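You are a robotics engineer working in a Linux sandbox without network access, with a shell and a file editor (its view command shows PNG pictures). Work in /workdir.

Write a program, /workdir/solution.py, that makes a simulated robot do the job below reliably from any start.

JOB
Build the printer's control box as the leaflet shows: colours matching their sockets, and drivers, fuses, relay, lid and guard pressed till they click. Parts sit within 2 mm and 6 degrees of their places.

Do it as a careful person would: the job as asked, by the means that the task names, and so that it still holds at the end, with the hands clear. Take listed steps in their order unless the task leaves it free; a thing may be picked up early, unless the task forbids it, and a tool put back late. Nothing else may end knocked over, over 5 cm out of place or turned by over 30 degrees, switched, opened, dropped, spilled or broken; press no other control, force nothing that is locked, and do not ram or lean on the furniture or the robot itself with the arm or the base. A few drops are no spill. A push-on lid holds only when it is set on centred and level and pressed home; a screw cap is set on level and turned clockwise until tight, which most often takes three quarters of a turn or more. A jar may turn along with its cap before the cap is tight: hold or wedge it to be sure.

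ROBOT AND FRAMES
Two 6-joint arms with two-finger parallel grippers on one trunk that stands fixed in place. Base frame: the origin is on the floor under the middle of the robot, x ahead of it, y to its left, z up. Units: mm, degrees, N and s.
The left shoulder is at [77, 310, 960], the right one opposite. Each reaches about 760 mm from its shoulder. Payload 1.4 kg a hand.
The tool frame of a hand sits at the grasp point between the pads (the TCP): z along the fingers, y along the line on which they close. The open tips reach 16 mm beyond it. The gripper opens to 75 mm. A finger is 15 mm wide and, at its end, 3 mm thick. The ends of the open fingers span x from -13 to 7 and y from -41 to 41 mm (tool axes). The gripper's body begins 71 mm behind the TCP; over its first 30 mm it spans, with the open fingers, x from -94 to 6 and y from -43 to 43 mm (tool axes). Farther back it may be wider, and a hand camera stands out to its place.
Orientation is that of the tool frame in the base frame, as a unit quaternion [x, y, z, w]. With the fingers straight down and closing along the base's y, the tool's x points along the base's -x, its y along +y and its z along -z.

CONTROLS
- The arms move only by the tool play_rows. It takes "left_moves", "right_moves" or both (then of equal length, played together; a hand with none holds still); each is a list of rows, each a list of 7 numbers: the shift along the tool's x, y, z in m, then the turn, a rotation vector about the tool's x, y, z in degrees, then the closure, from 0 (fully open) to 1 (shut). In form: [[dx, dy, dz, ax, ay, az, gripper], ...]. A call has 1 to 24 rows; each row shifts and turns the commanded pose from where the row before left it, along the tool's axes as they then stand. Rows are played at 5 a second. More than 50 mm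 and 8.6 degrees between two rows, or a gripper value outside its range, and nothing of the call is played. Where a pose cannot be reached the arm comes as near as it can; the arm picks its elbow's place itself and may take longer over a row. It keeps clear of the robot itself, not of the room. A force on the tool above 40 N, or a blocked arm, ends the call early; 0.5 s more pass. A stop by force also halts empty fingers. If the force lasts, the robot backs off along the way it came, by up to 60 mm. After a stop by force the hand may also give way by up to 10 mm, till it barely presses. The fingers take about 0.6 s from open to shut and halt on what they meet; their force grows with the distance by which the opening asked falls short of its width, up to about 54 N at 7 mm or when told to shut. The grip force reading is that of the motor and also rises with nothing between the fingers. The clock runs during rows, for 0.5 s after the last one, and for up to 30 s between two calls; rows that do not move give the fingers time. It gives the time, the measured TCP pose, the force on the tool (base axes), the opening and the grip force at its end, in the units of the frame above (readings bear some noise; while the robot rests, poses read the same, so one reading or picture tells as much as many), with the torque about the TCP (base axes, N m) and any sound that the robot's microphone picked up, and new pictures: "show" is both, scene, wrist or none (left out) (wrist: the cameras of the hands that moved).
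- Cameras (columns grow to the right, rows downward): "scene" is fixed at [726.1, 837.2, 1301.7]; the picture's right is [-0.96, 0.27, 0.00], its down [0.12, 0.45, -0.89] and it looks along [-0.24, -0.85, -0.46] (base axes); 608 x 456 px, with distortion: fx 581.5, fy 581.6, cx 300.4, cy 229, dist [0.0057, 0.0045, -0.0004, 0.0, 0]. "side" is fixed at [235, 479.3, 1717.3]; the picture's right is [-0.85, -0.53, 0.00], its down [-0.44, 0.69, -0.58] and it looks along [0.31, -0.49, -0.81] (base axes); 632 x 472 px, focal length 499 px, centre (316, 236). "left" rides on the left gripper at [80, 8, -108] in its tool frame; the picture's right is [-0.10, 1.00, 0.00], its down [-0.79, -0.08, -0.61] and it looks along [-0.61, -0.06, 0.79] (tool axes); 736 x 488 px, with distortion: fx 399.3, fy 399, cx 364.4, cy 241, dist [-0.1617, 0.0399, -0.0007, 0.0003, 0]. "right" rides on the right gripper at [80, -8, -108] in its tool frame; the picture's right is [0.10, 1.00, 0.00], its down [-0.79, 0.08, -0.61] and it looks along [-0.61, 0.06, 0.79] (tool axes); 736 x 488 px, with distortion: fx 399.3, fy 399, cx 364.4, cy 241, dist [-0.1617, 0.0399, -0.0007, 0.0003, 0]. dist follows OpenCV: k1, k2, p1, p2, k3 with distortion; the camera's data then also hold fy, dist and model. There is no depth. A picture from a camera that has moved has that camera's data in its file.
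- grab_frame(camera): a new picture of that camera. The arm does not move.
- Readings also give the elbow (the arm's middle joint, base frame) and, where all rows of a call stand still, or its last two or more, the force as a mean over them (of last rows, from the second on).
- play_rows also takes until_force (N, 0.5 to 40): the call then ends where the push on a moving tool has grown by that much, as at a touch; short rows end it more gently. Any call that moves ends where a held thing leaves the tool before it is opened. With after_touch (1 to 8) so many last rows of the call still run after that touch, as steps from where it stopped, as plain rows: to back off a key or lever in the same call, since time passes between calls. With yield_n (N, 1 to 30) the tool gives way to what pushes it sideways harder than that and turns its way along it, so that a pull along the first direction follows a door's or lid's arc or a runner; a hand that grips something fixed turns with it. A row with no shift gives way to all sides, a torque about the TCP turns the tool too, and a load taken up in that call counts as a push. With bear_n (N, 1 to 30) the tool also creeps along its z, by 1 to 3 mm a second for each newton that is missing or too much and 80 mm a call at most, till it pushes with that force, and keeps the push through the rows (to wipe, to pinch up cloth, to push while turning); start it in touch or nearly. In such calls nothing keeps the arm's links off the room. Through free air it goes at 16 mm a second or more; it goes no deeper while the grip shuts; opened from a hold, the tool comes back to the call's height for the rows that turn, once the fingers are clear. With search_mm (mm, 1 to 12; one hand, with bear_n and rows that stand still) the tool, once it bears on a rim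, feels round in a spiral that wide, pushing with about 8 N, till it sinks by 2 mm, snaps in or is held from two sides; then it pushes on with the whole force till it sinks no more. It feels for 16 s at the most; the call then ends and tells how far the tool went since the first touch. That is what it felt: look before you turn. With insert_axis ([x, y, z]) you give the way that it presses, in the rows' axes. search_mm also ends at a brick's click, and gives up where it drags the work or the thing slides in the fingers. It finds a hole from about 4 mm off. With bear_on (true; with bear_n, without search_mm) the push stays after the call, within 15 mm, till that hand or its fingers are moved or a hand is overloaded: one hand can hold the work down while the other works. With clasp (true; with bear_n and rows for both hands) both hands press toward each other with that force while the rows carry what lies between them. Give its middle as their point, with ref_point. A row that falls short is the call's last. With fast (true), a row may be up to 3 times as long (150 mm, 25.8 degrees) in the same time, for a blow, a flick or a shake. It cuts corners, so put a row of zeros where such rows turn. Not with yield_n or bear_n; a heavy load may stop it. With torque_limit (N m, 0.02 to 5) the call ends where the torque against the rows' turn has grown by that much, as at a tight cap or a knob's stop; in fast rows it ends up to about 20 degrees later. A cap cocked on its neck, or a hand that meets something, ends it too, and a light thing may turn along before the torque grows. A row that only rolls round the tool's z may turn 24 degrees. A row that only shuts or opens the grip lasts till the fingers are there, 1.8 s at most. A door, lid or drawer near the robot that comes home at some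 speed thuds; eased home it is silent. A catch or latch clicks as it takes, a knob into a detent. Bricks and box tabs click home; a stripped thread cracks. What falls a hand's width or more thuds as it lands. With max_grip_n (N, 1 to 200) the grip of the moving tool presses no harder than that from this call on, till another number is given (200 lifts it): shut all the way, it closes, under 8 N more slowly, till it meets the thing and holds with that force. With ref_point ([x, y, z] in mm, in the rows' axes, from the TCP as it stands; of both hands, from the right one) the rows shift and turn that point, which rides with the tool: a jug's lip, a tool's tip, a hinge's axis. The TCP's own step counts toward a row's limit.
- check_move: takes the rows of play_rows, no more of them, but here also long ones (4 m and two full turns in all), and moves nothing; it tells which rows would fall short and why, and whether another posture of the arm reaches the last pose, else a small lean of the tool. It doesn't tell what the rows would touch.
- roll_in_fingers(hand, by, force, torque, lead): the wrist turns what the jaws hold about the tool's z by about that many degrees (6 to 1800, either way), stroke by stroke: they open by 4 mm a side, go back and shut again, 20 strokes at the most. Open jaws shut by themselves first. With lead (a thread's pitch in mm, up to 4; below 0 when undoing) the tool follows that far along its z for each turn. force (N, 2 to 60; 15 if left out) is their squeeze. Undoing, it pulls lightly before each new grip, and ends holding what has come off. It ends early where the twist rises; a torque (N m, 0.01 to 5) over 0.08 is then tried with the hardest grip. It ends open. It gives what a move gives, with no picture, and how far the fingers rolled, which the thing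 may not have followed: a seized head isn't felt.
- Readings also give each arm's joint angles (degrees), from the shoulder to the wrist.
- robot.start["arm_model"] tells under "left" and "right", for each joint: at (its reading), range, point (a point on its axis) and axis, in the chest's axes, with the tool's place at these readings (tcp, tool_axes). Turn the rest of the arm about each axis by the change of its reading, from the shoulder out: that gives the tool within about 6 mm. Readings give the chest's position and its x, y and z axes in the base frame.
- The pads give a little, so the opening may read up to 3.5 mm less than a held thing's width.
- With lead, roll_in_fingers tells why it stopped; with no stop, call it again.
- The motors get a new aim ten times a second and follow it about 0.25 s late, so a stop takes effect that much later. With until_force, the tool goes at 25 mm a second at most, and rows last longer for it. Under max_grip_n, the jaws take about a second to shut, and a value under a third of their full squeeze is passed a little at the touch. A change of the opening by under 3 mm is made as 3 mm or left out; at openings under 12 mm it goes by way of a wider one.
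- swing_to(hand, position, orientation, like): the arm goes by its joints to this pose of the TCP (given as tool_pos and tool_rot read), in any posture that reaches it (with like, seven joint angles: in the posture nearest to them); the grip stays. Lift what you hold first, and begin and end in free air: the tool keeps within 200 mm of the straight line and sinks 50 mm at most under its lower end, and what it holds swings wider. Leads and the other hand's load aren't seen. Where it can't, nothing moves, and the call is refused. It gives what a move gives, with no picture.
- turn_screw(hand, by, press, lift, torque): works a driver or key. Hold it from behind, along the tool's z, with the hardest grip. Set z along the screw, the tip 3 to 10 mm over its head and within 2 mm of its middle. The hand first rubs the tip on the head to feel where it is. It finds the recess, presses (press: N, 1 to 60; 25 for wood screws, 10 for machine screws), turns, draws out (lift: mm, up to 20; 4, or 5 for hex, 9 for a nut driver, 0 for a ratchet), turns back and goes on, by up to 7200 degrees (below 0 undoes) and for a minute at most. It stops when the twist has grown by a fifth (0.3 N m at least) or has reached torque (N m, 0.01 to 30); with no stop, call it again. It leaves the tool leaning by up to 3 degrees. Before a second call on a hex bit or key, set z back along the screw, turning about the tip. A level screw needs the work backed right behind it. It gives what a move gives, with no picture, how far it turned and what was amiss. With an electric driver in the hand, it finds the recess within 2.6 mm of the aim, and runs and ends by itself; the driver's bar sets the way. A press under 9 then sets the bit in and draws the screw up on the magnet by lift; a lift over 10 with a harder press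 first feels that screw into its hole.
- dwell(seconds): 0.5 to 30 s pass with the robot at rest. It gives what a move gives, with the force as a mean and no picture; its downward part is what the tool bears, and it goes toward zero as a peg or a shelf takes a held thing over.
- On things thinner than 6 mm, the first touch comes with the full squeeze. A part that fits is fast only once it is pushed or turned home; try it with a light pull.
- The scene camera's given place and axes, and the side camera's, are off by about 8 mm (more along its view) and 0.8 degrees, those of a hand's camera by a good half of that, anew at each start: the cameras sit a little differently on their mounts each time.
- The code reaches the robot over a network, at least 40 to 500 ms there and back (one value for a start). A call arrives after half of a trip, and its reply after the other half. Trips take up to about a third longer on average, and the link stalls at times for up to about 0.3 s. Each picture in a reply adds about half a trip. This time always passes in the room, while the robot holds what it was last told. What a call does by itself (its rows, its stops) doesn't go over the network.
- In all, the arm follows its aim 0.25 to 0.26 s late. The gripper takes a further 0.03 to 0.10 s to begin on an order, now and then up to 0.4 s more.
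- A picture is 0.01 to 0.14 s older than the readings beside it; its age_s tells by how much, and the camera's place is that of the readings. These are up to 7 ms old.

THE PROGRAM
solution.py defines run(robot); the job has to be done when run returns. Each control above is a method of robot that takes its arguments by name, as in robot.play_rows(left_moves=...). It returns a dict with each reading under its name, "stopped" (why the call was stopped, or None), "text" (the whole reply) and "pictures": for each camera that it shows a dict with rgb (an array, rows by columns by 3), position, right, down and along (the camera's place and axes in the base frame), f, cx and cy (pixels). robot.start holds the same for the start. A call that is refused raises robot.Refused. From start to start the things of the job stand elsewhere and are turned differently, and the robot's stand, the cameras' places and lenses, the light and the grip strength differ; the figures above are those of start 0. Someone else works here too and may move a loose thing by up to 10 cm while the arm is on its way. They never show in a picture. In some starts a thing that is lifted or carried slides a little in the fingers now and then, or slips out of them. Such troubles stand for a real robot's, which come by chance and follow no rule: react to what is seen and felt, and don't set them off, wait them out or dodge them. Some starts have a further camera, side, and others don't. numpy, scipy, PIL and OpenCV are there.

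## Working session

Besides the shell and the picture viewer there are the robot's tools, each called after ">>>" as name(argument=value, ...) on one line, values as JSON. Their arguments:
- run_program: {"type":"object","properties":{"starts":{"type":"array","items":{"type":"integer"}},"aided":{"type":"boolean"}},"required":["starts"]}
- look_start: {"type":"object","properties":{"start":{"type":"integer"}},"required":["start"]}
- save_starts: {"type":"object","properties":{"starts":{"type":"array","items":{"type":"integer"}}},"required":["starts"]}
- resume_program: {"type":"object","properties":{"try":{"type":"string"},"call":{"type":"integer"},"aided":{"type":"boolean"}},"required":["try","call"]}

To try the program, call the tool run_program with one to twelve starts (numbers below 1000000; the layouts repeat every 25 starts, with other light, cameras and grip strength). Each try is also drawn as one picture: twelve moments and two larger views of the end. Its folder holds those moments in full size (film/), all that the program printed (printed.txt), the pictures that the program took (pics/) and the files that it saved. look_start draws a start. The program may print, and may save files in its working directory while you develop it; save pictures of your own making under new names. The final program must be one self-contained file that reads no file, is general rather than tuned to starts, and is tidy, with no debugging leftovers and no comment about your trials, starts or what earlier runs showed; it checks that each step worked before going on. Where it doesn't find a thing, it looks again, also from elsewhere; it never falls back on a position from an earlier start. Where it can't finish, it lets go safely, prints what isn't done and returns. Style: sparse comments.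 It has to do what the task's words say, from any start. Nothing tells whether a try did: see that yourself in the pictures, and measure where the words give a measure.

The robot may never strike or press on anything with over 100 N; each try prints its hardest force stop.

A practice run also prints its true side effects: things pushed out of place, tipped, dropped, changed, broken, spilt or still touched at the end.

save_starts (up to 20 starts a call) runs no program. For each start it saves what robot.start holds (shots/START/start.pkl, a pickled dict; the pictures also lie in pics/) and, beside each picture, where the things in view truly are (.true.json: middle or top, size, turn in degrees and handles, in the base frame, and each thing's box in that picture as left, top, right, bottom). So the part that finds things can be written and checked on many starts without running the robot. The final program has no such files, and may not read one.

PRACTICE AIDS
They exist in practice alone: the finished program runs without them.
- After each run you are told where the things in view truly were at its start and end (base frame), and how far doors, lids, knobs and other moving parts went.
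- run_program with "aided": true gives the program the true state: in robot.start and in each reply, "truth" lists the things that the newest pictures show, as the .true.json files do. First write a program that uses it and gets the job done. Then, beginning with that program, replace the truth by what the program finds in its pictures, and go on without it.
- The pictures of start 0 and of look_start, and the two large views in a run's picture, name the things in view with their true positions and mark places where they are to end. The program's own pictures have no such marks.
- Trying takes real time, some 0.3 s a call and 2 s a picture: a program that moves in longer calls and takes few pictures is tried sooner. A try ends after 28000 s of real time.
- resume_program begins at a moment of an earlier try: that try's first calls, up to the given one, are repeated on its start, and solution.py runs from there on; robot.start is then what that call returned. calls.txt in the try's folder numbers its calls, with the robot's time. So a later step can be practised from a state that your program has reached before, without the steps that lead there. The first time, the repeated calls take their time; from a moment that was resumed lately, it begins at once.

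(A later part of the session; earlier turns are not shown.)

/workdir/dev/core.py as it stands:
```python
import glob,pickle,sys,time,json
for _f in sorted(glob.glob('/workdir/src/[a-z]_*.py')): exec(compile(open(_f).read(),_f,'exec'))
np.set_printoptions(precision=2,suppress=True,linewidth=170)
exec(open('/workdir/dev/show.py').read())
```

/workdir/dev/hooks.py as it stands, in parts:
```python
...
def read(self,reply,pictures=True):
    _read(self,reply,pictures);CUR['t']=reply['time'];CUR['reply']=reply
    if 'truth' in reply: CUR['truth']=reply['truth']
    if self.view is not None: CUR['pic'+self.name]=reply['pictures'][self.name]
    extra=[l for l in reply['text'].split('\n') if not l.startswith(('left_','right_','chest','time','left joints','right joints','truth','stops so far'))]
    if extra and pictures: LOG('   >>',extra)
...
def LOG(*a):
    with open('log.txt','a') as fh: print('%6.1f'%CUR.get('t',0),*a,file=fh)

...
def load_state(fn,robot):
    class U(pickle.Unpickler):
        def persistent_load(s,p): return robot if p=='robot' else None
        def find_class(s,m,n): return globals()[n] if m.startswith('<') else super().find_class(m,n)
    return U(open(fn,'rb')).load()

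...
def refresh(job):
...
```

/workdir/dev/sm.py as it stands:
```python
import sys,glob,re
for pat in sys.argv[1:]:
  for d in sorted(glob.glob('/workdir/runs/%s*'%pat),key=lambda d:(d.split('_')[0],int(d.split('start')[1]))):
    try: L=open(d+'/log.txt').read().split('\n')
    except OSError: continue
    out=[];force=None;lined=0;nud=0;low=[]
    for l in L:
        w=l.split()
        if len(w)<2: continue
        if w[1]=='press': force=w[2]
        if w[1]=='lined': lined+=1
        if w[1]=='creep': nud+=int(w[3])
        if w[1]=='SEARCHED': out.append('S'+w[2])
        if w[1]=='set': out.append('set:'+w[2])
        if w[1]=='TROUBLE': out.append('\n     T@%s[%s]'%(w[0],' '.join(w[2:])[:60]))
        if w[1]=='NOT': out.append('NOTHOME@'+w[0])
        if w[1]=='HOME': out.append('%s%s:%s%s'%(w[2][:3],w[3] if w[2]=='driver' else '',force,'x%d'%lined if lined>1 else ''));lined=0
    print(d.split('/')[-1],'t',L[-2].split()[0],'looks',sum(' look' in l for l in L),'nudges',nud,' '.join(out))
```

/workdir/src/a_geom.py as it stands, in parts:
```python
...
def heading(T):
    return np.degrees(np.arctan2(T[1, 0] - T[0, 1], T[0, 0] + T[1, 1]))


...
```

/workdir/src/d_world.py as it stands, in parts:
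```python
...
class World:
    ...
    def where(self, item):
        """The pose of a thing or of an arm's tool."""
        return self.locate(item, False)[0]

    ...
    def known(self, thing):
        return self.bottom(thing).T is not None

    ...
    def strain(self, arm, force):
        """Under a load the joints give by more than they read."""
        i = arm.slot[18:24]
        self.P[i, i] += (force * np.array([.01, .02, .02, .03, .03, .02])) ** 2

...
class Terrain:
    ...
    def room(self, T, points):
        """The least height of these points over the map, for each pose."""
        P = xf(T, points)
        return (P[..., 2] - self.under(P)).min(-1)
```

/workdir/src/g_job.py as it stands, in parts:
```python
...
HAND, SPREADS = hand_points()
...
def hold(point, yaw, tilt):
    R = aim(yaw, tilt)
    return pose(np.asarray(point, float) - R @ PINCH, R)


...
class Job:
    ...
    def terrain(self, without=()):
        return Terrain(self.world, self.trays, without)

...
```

```bash
cd /workdir; python dev/sm.py 028 | cut -c1-200; tail -8 runs/028_start19/log.txt | cut -c1-200; cat > dev/t42.py <<'E'
exec(open('/workdir/dev/lib.py').read());_e=err
exec(open('/workdir/dev/hooks.py').read());LOG=print;CUR['dt']=0
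job=refresh(load_state(sys.argv[1],None));w=job.world
for t in w.things: print(t.name,w.where(t)[:3,3].round(1),round(heading(w.where(t))),w.where(t)[2,:3].round(3)) if w.known(t) and t.parent is None else 0
p=job.todo[0];a=job.right
tilts=np.arange(-12,40,6);T=job.terrain()
for point,yaw,width,c in p.grips:
    tools=w.where(p)@hold(point,yaw,tilts)
    print(yaw,job.strain(a,tools).round(),np.min([T.room(tools,HAND+SPREADS*(width+g)) for g in(12,17)],0).round(1))
E
python dev/t42.py runs/028_start19/state*guard*
```

```text
028_start11 t 1321.2 looks 175 nudges 208 S163s set:case 
     T@246.1[the left arm was stopped: stopped in row 5 (left hand): the ] 
     T@250.9[the board is not where it was] S8s boa:2.5 dri1:15 dri2:18 dri3:18 dri4:15 red:18 yel:18 set:relay set:relay rel:18 lid:18x5 fan:2.5x3 gua:18
028_start12 t 1038.5 looks 131 nudges 102 S182s set:case boa:2.5 dri1:15 dri2:18 dri3:24 dri4:15 red:18 yel:18 set:relay rel:21 lid:18 fan:4 gua:11
028_start13 t 994.9 looks 133 nudges 152 S134s set:case boa:2.5 dri1:15 dri2:18 dri3:18 dri4:24x2 red:18 yel:15 set:relay rel:21 lid:21 fan:4 gua:7
028_start15 t 993.8 looks 140 nudges 146 S141s set:case boa:2.5 dri1:18 dri2:18 dri3:18 dri4:15 red:15 yel:15 set:relay rel:18 lid:15 fan:3x2 gua:11
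028_start16 t 1403.1 looks 168 nudges 139 S181s set:case boa:2.5 dri1:15 dri2:15 dri3:15 dri4:18 red:18 yel:18 set:relay 
     T@836.4[the relay is not where it was] S9s 
     T@866.2[the relay is not where it was] S9s set:relay rel:18 lid:15 
     T@1124.7[the right arm was stopped: stopped in row 11 (right hand): t] 
     T@1131.7[the fan is not where it was] S43s fan:4 
     T@1295.0[the right arm was stopped: stopped in row 16 (right hand): t] 
     T@1300.8[the guard is not where it was] S9s gua:15
028_start17 t 918.0 looks 131 nudges 120 S183s set:case boa:2.5 dri1:15 dri2:15 dri3:18 dri4:18 red:18 yel:15 set:relay rel:18 lid:15 fan:3 gua:15
028_start18 t 952.9 looks 133 nudges 99 S150s set:case boa:2.5 dri1:11 dri2:18 dri3:18 dri4:15 red:18 yel:15 set:relay set:relay rel:18 lid:18 fan:3 gua:11
028_start19 t 1004.3 looks 132 nudges 123 S213s set:case boa:2.5 dri1:18 dri2:18 dri3:18 dri4:15 red:15 yel:15 
     T@734.3[the relay is not where it was] S9s set:relay rel:18 lid:18 fan:4
 992.4   press 2.5 14.73 [-0.42  0.48] [ 0.46 -0.07  5.33]
 994.1   press 3 9.42 [-1.04  1.1 ] [1.15 0.32 1.45]
 996.0   press 4 2.86 [-1.18  1.24] [0.98 0.28 1.26]
 997.7   press 4 0.36 [-1.32  0.93] [ 0.54 -0.31  5.42]
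1004.3   look131 r lid 0.81,s0 n204; fan 0.83,s0 n172
1004.3 HOME fan [ 0.01  0.34  0.29 -0.14  0.01 -0.05]
1004.3 PLAN guard None 4 cpu 0.0
1004.3 PLAN guard None 768 cpu 0.0
case [369.1 -73.1 748.1] -90 [-0.   -0.01  1.  ]
guard [ 492.5 -489.   752.5] 74 [-0.  0.  1.]
tray [432.2 167.8 749.8] 86 [-0.  0.  1.]
tray [ 429.  -355.1  750. ] 89 [-0.  0.  1.]
0 [ 9.  6.  3.  0.  3.  6.  9. 12. 18.] [-4.4 -4.  -3.6 -4.2 -4.7 -5.2 -5.7 -6.1 -6.4]
90 [inf inf inf inf inf inf inf inf inf] [-4.3 -3.9 -3.6 -4.2 -4.7 -5.2 -5.7 -6.  -6.3]
180 [ 9.  6.  3.  0.  3.  6.  9. 12. 15.] [-4.3 -4.  -3.6 -4.2 -4.8 -5.3 -5.7 -6.1 -6.4]
270 [inf inf 11.  0.  3.  6.  9. 12. 15.] [-4.3 -4.  -3.6 -4.1 -4.7 -5.2 -5.6 -6.  -6.3]
```

```bash
cd /workdir && for r in 11 16; do grep -B4 -A14 "held thing left the tool; the" runs/028_start$r/log.txt | grep -v ">>" | cut -c1-150 | grep -E "took|TROU|ident|SEARCH|PLAN"; echo; done; grep -B7 -A1 "TROUBLE the relay" runs/028_start16/log.txt runs/028_start19/log.txt -h | cut -c1-170
```

```text
 242.8  took board 19.2 [ 0.11  0.73  0.34 -0.04 -0.38  0.14]
 246.1 TROUBLE the left arm was stopped: stopped in row 5 (left hand): the held thing left the tool; the commanded pose is now the measured one
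 248.3 PLAN board left w 20 tilt 7 6 [21. 41. 81. 51. 91.  3.] [32. 46. 83. 45. 92. 12.] to [421.  68. 760.] yaw -113 up 1.00 cpu 0.0
 248.3  took board 0.0 [ 0. -0. -0.  0.  0.  0.]
 250.9 TROUBLE the board is not where it was
 262.2   ident board [450. 197. 765.] lead 351 0.66 c0.56 n819 s26 yaw -101 up [0. 0. 1.] cpu 2.5
 262.2 SEARCHED 8s cpu 3
 262.2 PLAN board left w 20 tilt 6 6 [13. 44. 88. 41. 89.  5.] [32. 46. 83. 45. 91. 12.] to [421.  68. 759.] yaw -113 up 1.00 cpu 0.0

1119.3  took fan 39.5 [ 0.68 -0.03  0.32 -0.31  0.36  0.19]
1124.7 TROUBLE the right arm was stopped: stopped in row 11 (right hand): the held thing left the tool; the commanded pose is now the measured one
1127.0 PLAN fan right w 40 tilt 6 5 [ 16.  50.  65.  62.  86. -44.] [32. 52. 63. 59. 93. 28.] to [441. -43. 806.] yaw 1 up 1.00 cpu 0.0
1127.0  took fan 0.0 [-0. -0. -0.  0.  0.  0.]
1131.7 TROUBLE the fan is not where it was
1178.5   ident fan [ 497. -288.  758.] lead 80 0.73 c1.00 n198 s1 yaw 41 up [-0.  0.  1.] cpu 0.5
1178.5 SEARCHED 43s cpu 2
1178.5 PLAN fan right w 40 tilt 6 6 [-2. 51. 79. 46. 95. 44.] [ 35.  52.  64.  61.  85. -58.] to [441. -43. 806.] yaw -179 up 1.00 cpu 0.0
1289.5  took guard 39.3 [-0.3   0.    0.03  0.09  0.24  0.19]
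1295.0 TROUBLE the right arm was stopped: stopped in row 16 (right hand): the held thing left the tool; the commanded pose is now the measured one
1297.1 PLAN guard right w 40 tilt 6 7 [ 24.  50.  63.  65.  85. -58.] [ 36.  51.  63.  62.  85. -58.] to [441. -43. 816.] yaw 91 up 1.00 cpu 0.0
1297.1  took guard 0.0 [ 0. -0.  0.  0.  0.  0.]
1300.8 TROUBLE the guard is not where it was
1313.2   ident guard [ 494. -165.  757.] lead 138 0.93 c1.00 n335 s3 yaw 72 up [0. 0. 1.] cpu 0.6
1313.2 SEARCHED 9s cpu 1
1313.2 PLAN guard right w 40 tilt 6 6 [15. 56. 69. 49. 94. 29.] [ 35.  51.  63.  63.  85. -58.] to [441. -43. 816.] yaw -179 up 1.00 cpu 0.0

 811.1   look094 r relay 0.68,s3 n118
 811.1  set relay [-3.4  -5.03  3.83  0.32 11.74  0.91]
 811.1 PLAN relay None 2 cpu 0.0
 811.1 PLAN relay left w 19.0 tilt 52 -36 [ 34.  28. 142. -49. 103.  12.] [10. 61. 72. 56. 55. 66.] to [441. 105. 754.] yaw 60 up 1.00 cpu 1.0
 829.0   look095 l relay 0.63,s1 n83
 832.8   look096 l relay 0.70,s5 n63
 836.4   look097 l case NO 0.45,s4 n127; relay NO 0.36,s0/0.41,s1/0.44,s0 n49
 836.4 TROUBLE the relay is not where it was
 845.5   look098 l 
--
 849.7   ident relay [432. 102. 765.] lead 15 0.65 c0.94 n111 s2 yaw -14 up [1. 0. 0.] cpu 2.8
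 849.7 SEARCHED 9s cpu 3
 849.7 PLAN relay None 2 cpu 0.0
 849.7 PLAN relay left w 19.0 tilt 54 -36 [ 36.  29. 143. -51. 105.  12.] [ 27.  62.  70.  59. 122. -60.] to [473. 247. 754.] yaw -90 up 1.00 cpu 1.1
 858.9   look100 l relay 0.67,s2 n63
 862.6   look101 l relay 0.64,s0 n63
 866.2   look102 l case NO 0.45,s1 n124; relay NO 0.30,s0/0.29,s0/0.36,s3 n49
 866.2 TROUBLE the relay is not where it was
 875.3   look103 l 
--
 683.5 HOME yellow fuse [-0.16 -0.14  0.11  0.12 -0.09  0.08]
 683.5 PLAN relay None 2 cpu 0.0
 683.5 PLAN relay right w 19.0 tilt 52 -33 [-15.  37. 116.  13. 140.  72.] [-38.  44. 106.  37.  55.  84.] to [ 428. -406.  755.] yaw -120 up 0.99 cpu 0.9
 699.7   look089 r relay 0.80,s1 n65
 703.2   look090 r relay 0.79,s3 n63
 706.6   look091 r relay 0.74,s2 n58
 734.3   creep False 14
 734.3 TROUBLE the relay is not where it was
 743.2   look092 r 
```

```bash
cd /workdir; ls; wc -l src/*; cat build.py; cat dev/ed.py
```

```text
build.py
dev
pics
runs
shots
solution.py
src
start0
tools_list.py
v
  175 src/a_geom.py
  278 src/b_vision.py
  114 src/c_parts.py
  267 src/d_world.py
  209 src/e_arm.py
  159 src/f_find.py
  607 src/g_job.py
 1809 total
import glob,sys
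src='\n\n'.join(open(f).read().rstrip('\n')+'\n' for f in sorted(glob.glob('/workdir/src/[a-z]_*.py')))
for f in sys.argv[1:]: src+='\n\n'+(f'RESUME="/workdir/{f}"\n' if f.endswith('.pkl') else open(f'/workdir/dev/{f}.py').read())
open('/workdir/solution.py','w').write(src);compile(src,'s','exec')
import glob
def sub(k,a,b,n=1):
    fn=glob.glob('/workdir/src/%s_*.py'%k)[0] if len(k)==1 else k
    s=open(fn).read();assert s.count(a)==n,(fn,a,s.count(a));open(fn,'w').write(s.replace(a,b))
def cut(k,a,b):
    fn=glob.glob('/workdir/src/%s_*.py'%k)[0];s=open(fn).read();i=s.index(a);j=s.index(b,i) if b else len(s);return s[i:j]
def rep(k,a,b,new): sub(k,cut(k,a,b),new)
```

```bash
cd /workdir; cat src/g_job.py | head -420
```

```text
# ---------------------------------------------------------------- the job

HAND, SPREADS = hand_points()
SQUARE = (0, 90, 180, 270)
TIP = np.array([0., 0, 16])
GIVE = .12  # mm that an arm sinks by its readings, but not in truth, for a newton
RELEASE = 6  # by how much the fingers open to leave a part
STATIONS = [np.array([x, y, TABLE]) for x, ys in ((440, (280, 30, -230, -450)), (570, (-480, -220, 40, 300)),
                                                  (360, (280, 0, -300)), (450, (500, -600))) for y in ys]


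class Hopeless(Exception):
    pass


class Missing(Trouble):
    def __init__(self, thing):
        super().__init__('the %s is not where it was' % thing.name)
        self.thing = thing


def hold(point, yaw, tilt):
    R = aim(yaw, tilt)
    return pose(np.asarray(point, float) - R @ PINCH, R)


def grips(middle, across_x, across_y, heights, offsets=(0,)):
    """Grips on a block. Across each axis it has a width and a cost; the first height is the best."""
    return [(np.r_[middle, z] + spin(2, yaw)[:, 0] * offset, yaw, width, cost + 3 * abs(offset) + 6 * k)
            for yaw, (width, cost) in zip(SQUARE, 2 * [across_y, across_x])
            for k, z in enumerate(heights) for offset in offsets]


def tilt_of(T):
    return np.degrees(np.arctan2(-T[..., 2, 0], -T[..., 2, 2]))


def outline(model):
    """Points all round a model's lower side."""
    ring = model.corners[ConvexHull(model.corners[:, :2]).vertices]
    P = np.vstack([np.linspace(a, b, 2 + int(np.linalg.norm(b - a) / 8)) for a, b in zip(ring, np.roll(ring, 1, 0))])
    return np.vstack([P * [1, 1, 0], P * [.5, .5, 0], model.corners])


class Plan:
    """An arm, its tool's pose in the part's frame, the width that it grips and where the part goes."""

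    def __init__(self, arm, grasp, width, place):
        self.arm, self.grasp, self.width, self.place = arm, grasp, width, place
        self.opening = min(75, width + 17)


class Job:
    def __init__(self, robot):
        self.robot = robot
        self.left, self.right = self.arms = [Arm(robot, 'left'), Arm(robot, 'right')]
        walls = [((x, s * 46.5, 16), yaw, 3, abs(x) / 5) for x in range(-48, 49, 16) for s in (1, -1) for yaw in (0, 180)]
        walls += [((s * 60.4, y, 16), yaw, 3, 3 + abs(y) / 5) for y in (-17, 0, 20) for s in (1, -1) for yaw in (90, 270)]
        self.case = Thing('case', case_model(), BLUE, 1, walls, .5)
        self.board = Thing('board', board_model(), GREEN, 1, grips((2, -9), (20, 0), (13, 8), [17]), .48)
        self.board.goes_on(self.case, flat(0, -.1, 11.85), 6.5, False)
        model, ways = driver_model(), grips((0, 0), (12, 0), (13, 25), [17])
        self.drivers = [Thing('driver %d' % (k + 1), model, BLUE, 1, ways, .5, 4).goes_on(self.board, flat(x, y, 3.1), 7.2)
                        for k, (x, y) in enumerate(DRIVER_SOCKETS)]
        # The last socket lies outside the pegs: a push there tips the board till its corner meets the floor.
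        self.drivers[-1].lean = pose((.2, .8, 0), rot(np.radians([-8.2, 2.7, 0])))
        ways = grips((0, 0), (6.3, 0), (19, 25), [15.5])
        self.fuses = [Thing(name, fuse_model(colour), colour, 2, ways, .61, 4.5).goes_on(self.board, flat(x, y, 2.5), 7.7)
                      for (name, (x, y)), colour in zip(FUSE_SOCKETS.items(), (RED, YELLOW))]
        for fuse in self.fuses:
            fuse.span = 0
        ways = grips((0, 0), (15.2, 0), (19, 6), [18, 14.5], (0, 3, -3))
        self.relay = Thing('relay', relay_model(), BLUE, 2, ways, .48, 9).goes_on(self.board, flat(*RELAY_SOCKET, 2.6), 7.6)
        self.lid = Thing('lid', lid_model(), ORANGE, 2, grips((0, 0), (52, 0), (52, 25), [36]))
        self.lid.goes_on(self.case, flat(0, 0, 17), 5).span = 42
        self.fan = Thing('fan', fan_model(), None, 4, grips((0, 0), (40, 0), (40, 0), [7.3]), .47)
        self.fan.goes_on(self.lid, flat(0, 0, 38.9), 16.5, False)
        self.guard = Thing('guard', guard_model(), None, 4, grips((0, 0), (40, 0), (40, 0), [7]), .6)
        self.guard.goes_on(self.lid, flat(0, 0, 48.9), 6.5)
        self.trays = [Thing('tray', tray_model(), SLATE, 2) for _ in range(2)]
        self.todo = [self.board, *self.drivers, *self.fuses, self.relay, self.lid, self.fan, self.guard]
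        self.world = World(self.arms, [self.case, *self.todo, *self.trays])
        self.finder = Finder(self.world, self.trays)
        self.parked, self.busy, self.holders, self.attempt, self.failed = set(), self.left, [], None, []

    # -- getting about

    def terrain(self, without=()):
        return Terrain(self.world, self.trays, without)

    def load(self, arm):
        return next((t for t in self.world.things if t.parent is arm), None)

    def in_hand(self, part):
        return inv(part.parent.tool()) @ self.world.where(part)

    def underside(self, arm):
        """Points under a hand and what it holds, in the tool's frame."""
        part = self.load(arm)
        return np.vstack([HAND + SPREADS * arm.width] + ([xf(self.in_hand(part), outline(part.model))] if part else []))

    def park(self, arm):
        if arm not in self.parked:
            side = np.sign(arm.kin.base[1])
            self.cross(arm, hold((270, side * 400, 950), side * 20, 0))
            self.parked.add(arm)

    def travel(self, arm, goal, **options):
        self.park(self.right if arm is self.left else self.left)
        if arm in self.parked:
            arm.sync(arm.cmd)
        self.parked.discard(arm)
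        self.busy = arm
        self.cross(arm, goal, **options)

    def cross(self, arm, goal, **options):
        """Go up, across at the lowest level that is clear, and down."""
        terrain, start = self.terrain(), arm.tool()
        points = np.vstack([self.underside(arm), HAND + SPREADS * 75 * (1 - options.get('closure', arm.closure))])
        for level in min(start[2, 3], goal[2, 3]) + np.arange(0, 200, 8):
            A, B = (raised(T, max(0, level - T[2, 3])) for T in (start, goal))
            up, down = arm.line(start, A), arm.line(B, goal)
            qs = np.linspace(up[-1], down[0], 50)
            if terrain.room(arm.kin.tool(qs + self.world.error(arm, qs)), points).min() > 15:
                break
        arm.glide(np.vstack([up, qs, down]), **options)

    # -- searching

    def landmarks(self, arm, but=()):
        eye = self.world.locate(arm)[0][:3, 3]
        return [t for t in self.world.things if t not in but and t.T is not None and t.parent is None
                and np.linalg.norm(self.world.where(t)[:3, 3] - eye) < 230 + 2.5 * t.model.half.max()]

    def scan(self, point, distance, turn):
        """Look at a point past the fingertips with the best placed hand; returns that arm, or None."""
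        for arm in sorted(self.arms, key=lambda a: abs(a.kin.base[1] - point[1]) + 1000 * bool(self.load(a))):
            radial = np.degrees(np.arctan2(*(point - arm.kin.base)[1::-1]))
            for tilt, more in ((5, 0), (-5, 0), (12, 0), (-15, 0), (20, 0), (28, 10), (35, 40)):
                R = aim(radial + turn, tilt)
                goal = pose(point - R @ (arm.mount[:3, 3] + (distance + more) * unit(np.array([-.4, 0, 1]))), R)
                if arm.kin.slack(arm.solve(goal)) > 2:
                    self.travel(arm, goal, show=True, closure=arm.closure * bool(self.load(arm)))
                    arm.look(also=self.landmarks(arm))
                    return arm
        return None

    def inspect(self, thing, point):
        """Look closely, and from other sides, till it is clear whether and how the thing lies at a point."""
        failures = evidence = 0
        for distance, turn in ((235, 0), (195, 0), (195, 40), (195, -40)):
            arm = self.scan(point, distance + .6 * thing.model.half.max(), turn)
            if arm is None:
                continue
            if thing.T is None:
                spots = [p for p in self.finder.spots(arm, arm.last, thing) if np.linalg.norm(p - point) < 50]
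                if not spots:
                    return
                point = min(spots, key=lambda p: np.linalg.norm(p - point))
            else:
                point = xf(thing.T, thing.model.centre)
            before, lead = thing.T, self.finder.identify(arm, arm.last, thing, point)
            if lead is None:
                failures, evidence = failures + 1, 0
            else:
                evidence = lead + evidence * (before is not None and apart(thing, before, thing.T) < 30)
            if failures == 2 or evidence > 12:
                return

    def search(self, near=None):
        """Look over the table, first about a point, till every thing is found."""
        things = sorted(self.world.things, key=lambda t: (t in self.trays, t.model.half.max() < 30, t is self.case))
        for turn, self.finder.lenience in ((0, 0), (30, .04), (-30, .08)):
            points = STATIONS[:] if near is None else [near, *sorted(STATIONS, key=lambda p: np.linalg.norm(p - near))]
            tried = []
            while points and (wanted := [t for t in things if t.T is None]):
                point = points.pop(0)
                arm = self.scan(point, 360, turn)
                if arm is None:
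                    continue
                for tray in [t for t in wanted if t in self.trays][:1]:
                    if self.finder.find_tray(arm, arm.last, tray) and abs(tray.T[0, 3] - 20 - point[0]) > 20:
                        points.insert(0, tray.T[:3, 3] - [20, 0, 0])
                leads = [(t, p) for t in wanted if t not in self.trays for p in self.finder.spots(arm, arm.last, t)]
                for thing, spot in leads:
                    taken = any((np.abs(xf(inv(t.T), spot) - t.model.centre) < t.model.half + 10).all()
                                for t in wanted if t.T is not None and t not in self.trays)
                    again = any(model is thing.model and np.linalg.norm(spot - p) < 15 for model, p in tried)
                    unlikely = not turn and thing not in (self.case, self.relay) and (spot[:2] > (640, 530)).any()
                    if thing.T is None and not (taken or again or unlikely):
                        tried.append((thing.model, spot))
                        self.inspect(thing, spot)
        if any(t.T is None for t in things):
            raise Hopeless('not found: ' + ', '.join(t.name for t in things if t.T is None))

    # -- planning

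    def strain(self, arm, T):
        """What it costs to work with the tool at these poses; infinite beyond the reach."""
        q = arm.solve(T)
        slack = arm.kin.slack(q)
        tilt = tilt_of(T)
        cost = np.abs(tilt - 6) / 2 + np.maximum(14 - slack, 0) * 1.5 + np.maximum(55 - q[..., 2], 0) * .7
        cost += 1.5 * np.maximum(np.abs(tilt - 6) - 42, 0) + np.maximum(np.abs(q[..., 0]) - 50, 0)
        for bad in self.failed:
            off = np.linalg.norm((T - bad)[..., :3, :], axis=-2)
            cost = cost + 12 * ((off[..., 3] < 20) & (off[..., :3].max(-1) < .3))
        return np.where((slack > 3) & (np.abs(T[..., 2, 1]) < .2) & (T[..., 2, 2] < -.5), cost, np.inf)

    def grasps(self, arm, part):
        """The ways in which the arm can take a part, or holds it: tool poses in its frame, widths and costs."""
        if part.parent is arm:
            return inv(self.in_hand(part))[None], np.array([part.plan.width]), np.zeros(1)
        tilts = np.arange(-180, 180, 3)
        grasps = np.concatenate([hold(point, yaw, tilts) for point, yaw, _, _ in part.grips])
        widths, costs = np.repeat([g[2:] for g in part.grips], len(tilts), 0).T
        tools, terrain = self.world.where(part) @ grasps, self.terrain()
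        costs = costs + self.strain(arm, tools)
        i = np.flatnonzero(np.isfinite(costs))
        room = np.min([terrain.room(tools[i], HAND + SPREADS * np.minimum(widths[i] + gap, 75)[:, None, None])
                       for gap in (12, 17)], 0)
        lift = np.clip(2.6 - room, 0, part.lift)
        grasps[i, :3, 3] += lift[:, None] * self.world.where(part)[2, :3]
        hidden = self.terrain([part]).room(tools[i], np.linspace(arm.mount[:3, 3], PINCH, 24)[:-2]) < 0
        costs[i] += 3 * lift + 6 * np.maximum(2.6 - room - lift, 0) + 40 * hidden
        return (a[i[room + lift > .8]] for a in (grasps, widths, costs))

    def plan(self, part, places, costs=0, tilts=(-58, 58)):
        """The cheapest way to take a part and bring it to one of these places, or None."""
        terrain, held, best = self.terrain([part]), part.parent in self.arms, (np.inf, None)
        costs = np.broadcast_to(costs, len(places))
        for arm in [part.parent] if held else self.arms:
            grasps, widths, extra = self.grasps(arm, part)
            x, y, z = np.einsum('pi,gij->jgp', places[:, 2, :3], grasps[:, :3, :3])
            tilt = np.degrees(np.arctan2(-x, -z))
            g, p = np.nonzero((np.abs(y) < (.19 if held else .06)) & (tilts[0] < tilt) & (tilt < tilts[1]))
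            bound = extra[g] + costs[p] + np.abs(tilt[g, p] - 6) / 2
            for k in np.array_split(np.argsort(bound), len(bound) // 1000 + 1):
                if not len(k) or bound[k[0]] >= best[0]:
                    break
                tools = places[p[k]] @ grasps[g[k]]
                total = extra[g[k]] + costs[p[k]] + self.strain(arm, tools)
                i = np.flatnonzero(total < best[0])
                i = i[terrain.room(tools[i], HAND + SPREADS * (widths[g[k[i]], None, None] + RELEASE)) > 2 - 3 * held]
                if len(i):
                    j = k[i[total[i].argmin()]]
                    best = total[i].min(), Plan(arm, grasps[g[j]], widths[g[j]], places[p[j]])
        return best[1]

    def seats(self, part):
        return self.world.where(part.base) @ part.seat @ flat(0, 0, 0, np.arange(part.turns) * 360 / part.turns) @ part.lean

    def least_tilt(self, arm, places, point, yaws):
        """For each place of the case, the least tilt at which the arm reaches a point of it."""
        tilts = np.arange(0, 41, 2)
        q = arm.solve(places[:, None, None] @ hold(point, np.array(yaws)[:, None], tilts))
        return np.where((arm.kin.slack(q) > 10) & (q[..., 2] > 45), tilts, 60).min((1, 2))

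    def awkwardness(self, places):
        """How badly the arms have to stretch or twist to fill the case at these places."""
        turn = np.abs(wrap(np.degrees(np.arctan2(places[:, 1, 0], places[:, 0, 0])) + 100))
        needs = [self.least_tilt(self.left, places, (x, 21, 32), [90]) for x in (-36, 36)]
        needs += [self.least_tilt(self.right, places, (*RELAY_SOCKET, 32), SQUARE) - 2,
                  self.least_tilt(self.right, places, (0, 0, 53), SQUARE) - 6]
        return np.max(needs, 0) + .2 * np.sum(needs, 0) + turn / 10 + np.maximum(turn - 40, 0)

    def case_places(self):
        """Places for the case on the bare table between the trays, as near the front as it goes."""
        terrain = self.terrain([self.case])
        middles = np.array([self.world.where(tray)[:3, 3] for tray in self.trays])
        rim = outline(self.case.model) * [1.13, 1.16, 0]
        places = []
        for yaw in np.arange(0, 360, 7.5):
            depth = (np.abs(spin(2, yaw)[0, :2]) * self.case.model.half[:2]).sum()
            x, y = np.meshgrid(middles[:, 0].mean() - 105 + depth + np.arange(0, 130, 10),
                               np.arange(*np.sort(middles[:, 1]) + [200, -200], 6))
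            T = pose(np.stack([x, y, 0 * x + TABLE], -1), spin(2, yaw))
            free = terrain.under(xf(T, rim)).max(-1) < TABLE + 1
            places += [row[ok][0] for row, ok in zip(T, free) if ok.any()]
        return np.reshape(places, (-1, 4, 4))

    def rests(self, part):
        """Places to set a part down and their costs: on its feet if possible, else ready to be stood up."""
        terrain, small = self.terrain([part]), part.model.half.max() < 15
        grid = np.mgrid[-130:131:20, -65:66:13, 4:5].reshape(3, -1).T
        spots = np.vstack([xf(self.world.where(tray), grid) for tray in self.trays])
        radius = 29 if small else np.linalg.norm(part.model.half[:2]) + 4
        around = np.c_[np.vstack([disc(0, 0, r, 24) for r in np.linspace(0, radius, 6)]), np.zeros(144)]
        spots = spots[terrain.under(spots[:, None] + around).max(1) < TRAY + 1.5]
        for holder in self.holders:
            spots = spots[np.linalg.norm(spots - holder, axis=1) > radius + 16]
        turns = [(spin(axis, lean), abs(lean) * 2.5) for axis in (0, 1) for lean in range(-15, 16, 3) if small or not lean]
        turns += [(spin(axis, side + lean), 200 + abs(lean))
                  for axis in (0, 1) for side in (90, -90) for lean in range(-30, 31, 10) if small]
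        R = (spin(2, np.arange(0, 360, 15))[:, None] @ [R for R, _ in turns]).reshape(-1, 3, 3)
        cost = np.tile([cost for _, cost in turns], 24)
        origins = -R @ part.model.centre - np.outer(((part.model.corners - part.model.centre) @ R[:, 2].T).min(0), UP)
        places, costs = [np.empty((0, 4, 4))], [[]]
        for arm, reach in itertools.product(self.arms, (320, 420)):
            out, chosen = (spots - arm.kin.base)[:, :2], []
            far = np.linalg.norm(out, axis=1)
            for k in np.argsort(np.abs(far - reach) + np.abs(out[:, 1]) / 5):
                if len(chosen) < 4 and all(np.linalg.norm(spots[k] - spots[j]) > 40 for j in chosen):
                    chosen.append(k)
                    feet_away = -R[:, :2, 2] @ unit(out[k])
                    places.append(pose(spots[k] + origins, R))
                    costs.append(cost + np.where(cost < 200, 0, 100 * (1 - feet_away) + abs(far[k] - 420) / 4))
        return np.concatenate(places), np.concatenate(costs)

    # -- handling

    def take(self, part, plan):
        arm, world, part.plan = plan.arm, self.world, plan
        if part.parent is arm:
            return
        planned = world.where(part)
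        self.attempt = planned @ plan.grasp
        for height in (65, 24, 3):
            goal = raised(world.where(part) @ plan.grasp, height) @ pose((0, 0, -.4 * height * (height > 3)))
            if height == 65:
                self.travel(arm, goal, show=True, closure=0)
            else:
                arm.move(goal, speed=8 if height == 3 else 20, show=True, closure=1 - plan.opening / 75)
            seen = arm.look(part, also=self.landmarks(arm, [part, *self.trays]))[0]
            if not (seen or seen is None and height < 65):
                raise Missing(part)
            moved = inv(planned) @ world.where(part)
            if height == 65 and (angle(moved) > 12 or np.linalg.norm(moved[:3, 3]) > 25):
                raise Trouble('the %s lies elsewhere' % part.name)
        goal = world.where(part) @ plan.grasp
        arm.creep(goal, PINCH, (1, .7, .7), (1, 1.5, 1.5))
        if np.linalg.norm(xf(goal, PINCH) - xf(arm.tool(), PINCH)) > 3.5:
            raise Missing(part)
        arm.grip(0, 60 if part.clicks else 40)
        if not -3.5 < arm.width - plan.width < 2.5:
            arm.grip(plan.opening)
            raise Missing(part)
        # The pads centre the part and set it square to themselves.
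        off = untwist(pose(-PINCH) @ inv(arm.tool()) @ world.where(part) @ plan.grasp @ pose(PINCH)) * [1, 0, 1, 0, 1, 0]
        held = arm.tool() @ pose(PINCH) @ twist(off) @ pose(-PINCH) @ inv(plan.grasp)
        world.put(part, inv(world.locate(arm)[0]) @ held, .35, .7, arm)
        world.unsettle(part, .3)
        arm.rise(22, show=True)
        self.check_hold(part)

    def check_hold(self, part, landmarks=()):
        """Look how a part sits in the fingers; it may have slid or dropped."""
        arm = part.parent
        self.world.unsettle(part, .06)
        if arm.look(part, also=landmarks)[0] is False or arm.width < part.plan.width - 3.5:
            raise Missing(part)

    def let_go(self, part, opening, onto=None):
        arm = part.parent
        arm.grip(min(opening, 75))
        self.world.attach(part, onto)
        arm.rise(40, show=True)

    def set_down(self, part):
        """Put a held part on the table or a tray, and see where it comes to rest."""
        arm, place = part.parent, part.plan.place
        self.attempt = place @ inv(self.in_hand(part))
        self.travel(arm, raised(self.attempt, 20), show=True)
        self.check_hold(part, self.landmarks(arm))
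        goal = raised(place, 6) @ inv(self.in_hand(part))
        arm.move(goal, speed=8)
        arm.creep(goal, xf(self.in_hand(part), part.model.centre), (2.5, 2.5, 2), (1.5, 1.5, 3), tries=8)
        arm.sink((self.world.where(part) - place)[2, 3] + 1.5)
        arm.relax()
        self.let_go(part, part.plan.opening)
        self.finder.settle(part, self.world.where(part))
        if not arm.look(part)[0]:
            raise Missing(part)

    def gap(self, part, seat):
        """Where the part is, seen from its seat."""
        return inv(self.world.where(part.base) @ seat) @ self.world.where(part)

    def aside(self, part, seat, offset):
        return np.linalg.norm(self.gap(part, seat)[:2, 3] - part.lean[:2, 3] / 2 - offset)

    def line_up(self, part, seat, offset):
        """Bring a held part just over its seat."""
        arm, world = part.parent, self.world
        touch, degrees = part.depth + angle(part.lean) / 6, (.8, .8, min(.6, 15 / part.model.half[0]))

        def goal(height):
            place = world.where(part.base) @ seat @ pose((*offset, 0)) @ part.lean
            return raised(place, touch + height) @ inv(self.in_hand(part))

        def check(may_hide=True):
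            self.check_hold(part)
            world.unsettle(part.base, .03)
            seen = world.track(arm, arm.last, part.base)
            if part is self.lid and not may_hide:
                seen = world.track(arm, arm.last, self.board) or seen
            if not (seen or may_hide and seen is None):
                raise Missing(part.base)

        if np.linalg.norm(self.gap(part, seat)[:3, 3]) > touch + 20:
            if part.model.half[0] > 30:
                # A broad part hides its seat, so the first look is from beside it.
                terrain, points = self.terrain(), self.underside(arm)
                peeks = [goal(height) @ pose((0, side * 1.3 * part.model.half[0], 0)) for height in (40, 70) for side in (1, -1)]
                self.travel(arm, min(peeks, key=lambda T: (terrain.room(T, points) < 12, arm.solve(T)[2] < 40,
                                                           np.linalg.norm((T - arm.tool())[:3, 3]))), show=True)
                check(False)
            self.travel(arm, goal(25), show=True)
            check(part.model.half[0] > 30)
        arm.move(goal(9), speed=12, show=True)
        check()
        for _ in range(5):
            there = arm.creep(goal(-1.2), self.in_hand(part)[:3, 3], (.5, .35, 2.5), degrees, 6.2)
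            before = self.gap(part, seat)
            if before[2, 3] < touch + 1:
                if self.aside(part, seat, offset) < 1.1 or before[2, 3] < part.depth - 2.5:
                    break
                arm.rise(7)
            check()
            if there and np.abs((before - self.gap(part, seat))[:2, 3]).max() < .35:
```

```bash
cd /workdir; cat src/g_job.py | tail -n +420
```

```text
            if there and np.abs((before - self.gap(part, seat))[:2, 3]).max() < .35:
                break

    def push_home(self, part, seat, offset=None):
        """Lower and press a part that is lined up. False if it only rests on the rim."""
        arm, world, point = part.parent, self.world, self.in_hand(part)[:3, 3]
        arm.clicked = False
        arm.sink(self.gap(part, seat)[2, 3] - part.depth + 1)
        if offset and self.aside(part, seat, offset) > 1.9 and self.gap(part, seat)[2, 3] > part.depth - 2.5:
            return False
        heights = []
        for force in (3, 7, 11, 15, 18, 21, 24, 27) if part.clicks else (1.5, 2.5, 3, 4, 4, 4, 5, 5):
            pressing = arm.press(force, point, -(world.where(part.base) @ seat @ part.lean)[:3, 2])
            heights.append(self.gap(part, seat)[2, 3] + GIVE * force)
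            if not pressing or (arm.clicked if part.clicks else heights[-1] < 1 and force > 2):
                break
        arm.relax()
        world.strain(arm, force / 2)
        world.unsettle(part, .3)
        world.unsettle(part.base, .3)
        if arm.clicked or not part.clicks:
            return arm.clicked or heights[-1] < max(part.depth - 3.5, heights[0] - 2.2)
        world.unsettle(part, 1)
        self.check_hold(part)
        world.track(arm, arm.last, part.base)
        feet = part.model.corners[part.model.corners[:, 2] < .5]
        return xf(self.gap(part, seat), feet)[:, 2].max() < part.depth - 2.2

    def lift_off(self, part, seat):
        """Raise a part off the rim. If the board comes up with it, it was in: both go back, and the answer is False."""
        arm, board = part.parent, self.board
        arm.rise(6, show=True)
        if part.base is not board:
            return True
        self.world.loosen(board, (.5, .5, 4), (4, 4, .5))
        arm.look(self.case, board)
        lifted = ((board.T - board.seat) @ seat)[2, 3] > 3
        self.world.put(board, board.seat, .5, .4, self.case)
        if lifted:
            arm.rise(-6)
            self.push_home(part, seat)
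        return not lifted

    def thumb(self, arm, part, seat, turn):
        """Press a part along its own axis with the fingertips; if it is cocked, on its higher side."""
        world, gap = self.world, self.gap(part, seat)
        most = np.minimum(.45 * part.model.half[:2], 5)
        height = max(P[:, 2].max() for P, _, _ in part.model.solids if np.ptp(P[:, 1]) > 9)
        top = xf(world.where(part), (*part.grips[0][0][:2] + np.clip(35 * gap[2, :2], -most, most), height))
        goal = pose(top - turn @ TIP, turn)
        arm.move(raised(goal, 6), speed=10, closure=1 - part.span / 75)
        arm.creep(goal, TIP, (.8, .6, 2), (2, 2, 3), 4)
        arm.sink(xf(arm.tool(), TIP)[2] - top[2] + 1)
        for force in (4, 10, 16, 21, 25, 28) if part.clicks else (2, 4):
            if not arm.press(force, TIP, -(world.where(part.base) @ seat @ part.lean @ gap)[:3, 2]) or arm.clicked:
                break
        arm.relax()
        world.unsettle(part.base, .5)
        arm.rise(30, show=True, closure=0)

    def is_home(self, arm, part, seat):
        """Look at a part that has been let go on its seat."""
        doubt = (.3, .5) if arm.clicked else ((.7, .7, 2), (3, 3, 1))
        self.world.put(part, raised(seat, 0 if arm.clicked else 1), *doubt, part.base)
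        seen = arm.look(part.base, part)[1]
        gap = self.gap(part, seat)
        return arm.clicked if part.clicks else seen and np.abs(gap[:3, 3]).max() < 1.5 and angle(gap) < 3

    def insert(self, part):
        arm, world, self.attempt = part.parent, self.world, None
        seats = part.seat @ flat(0, 0, 0, np.arange(part.turns) * 360 / part.turns)
        seat = min(seats, key=lambda S: angle(inv(world.where(part.base) @ S) @ part.plan.place))
        for offset in 3 * [(0, 0)] + [(0, 1), (0, -1), (.7, 0), (-.7, 0), (0, 2), (0, -2)]:
            self.line_up(part, seat, offset)
            if self.push_home(part, seat, offset) or not self.lift_off(part, seat):
                break
        else:
            raise Hopeless('the %s does not go in' % part.name)
        turn = arm.tool()[:3, :3]
        self.let_go(part, part.plan.width + RELEASE, part.base)
        for presses in range(4):
            if self.is_home(arm, part, seat):
                return
            if presses < 3:
                self.thumb(arm, part, seat, turn)
        raise Hopeless('the %s does not go home' % part.name)

    def fetch(self, part):
        """Get a part into a grip with which it can be seated; stand it up or turn it first where need be."""
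        for _ in range(5):
            plan = self.plan(part, self.seats(part), tilts=(-16, 38))
            if not plan and part in self.fuses:
                plan = self.plan(part, self.seats(part))
                if not plan:
                    break
            if plan:
                return self.take(part, plan)
            self.shift(part, *self.rests(part))
        raise Hopeless('there is no way to bring the %s to its place' % part.name)

    def shift(self, part, places, costs):
        """Move a thing to the best of these places."""
        plan = self.plan(part, places, costs)
        if plan is None:
            raise Hopeless('there is no way to move the ' + part.name)
        self.take(part, plan)
        self.set_down(part)

    def place_case(self):
        """Bring the case to where both arms can work in it."""
        for _ in range(4):
            places = self.case_places()
            costs = self.awkwardness(places)
            now = np.inf if self.case.parent else self.awkwardness(self.world.where(self.case)[None])[0]
            if now < costs.min() + 8:
                return
            self.shift(self.case, places[costs < now], 4 * costs[costs < now])

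    # -- the whole job

    def recover(self, trouble):
        """Get clear and forget what is not where it was; returns the point at which to look for it."""
        arm, world = self.busy, self.world
        if self.attempt is not None:
            self.failed.append(self.attempt)
        lost = world.bottom(trouble.thing) if isinstance(trouble, Missing) else None
        arm.move(raised(arm.tool(), max(0, TABLE + 90 - arm.tool()[2, 3])), speed=10)
        if lost is None:
            return None
        if lost.parent is arm and arm.width > 1.5:
            for much in (.3, 3):
                world.unsettle(lost, much)
                if arm.width > lost.plan.width - 3.5 and arm.look(lost)[0]:
                    return None
            self.give_up_hold(arm)
        point = np.r_[world.where(lost)[:2, 3], TABLE]
        lost.T = lost.parent = None
        return point

    def give_up_hold(self, arm):
        """Lower whatever the hand holds onto a free spot, by touch, and let it go."""
        part = self.load(arm)
        plan = self.plan(part, *self.rests(part))
        if plan:
            self.travel(arm, raised(plan.place, 20) @ inv(self.in_hand(part)))
        arm.touch_down()
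        self.let_go(part, part.plan.opening)

    def install(self, part):
        near = None
        for _ in range(8):
            try:
                self.search(near)
                self.holders = self.holders or [fuse.T[:3, 3] for fuse in self.fuses]
                if part is self.board and part.parent is None:
                    self.place_case()
                self.fetch(part)
                return self.insert(part)
            except Trouble as trouble:
                print('Again with the %s: %s.' % (part.name, trouble))
                near = self.recover(trouble)
        raise Hopeless('too many mishaps with the ' + part.name)

    def build(self):
        for arm in self.arms:
            for _ in range(2):
                self.world.calibrate(arm, arm.view)
            arm.sync()
        while self.todo:
            self.install(self.todo[0])
            self.todo.pop(0)

    def withdraw(self):
        for arm in self.arms:
            if self.load(arm):
                self.give_up_hold(arm)
        for arm in self.arms:
            self.park(arm)


def run(robot):
    job = Job(robot)
    for step in (job.build, job.withdraw):
        try:
            step()
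        except (Hopeless, Trouble, robot.Refused) as trouble:
            print('Stopped: %s.' % trouble)
    print('Not done: ' + ', '.join(part.name for part in job.todo) if job.todo else 'The control box is built.')
```

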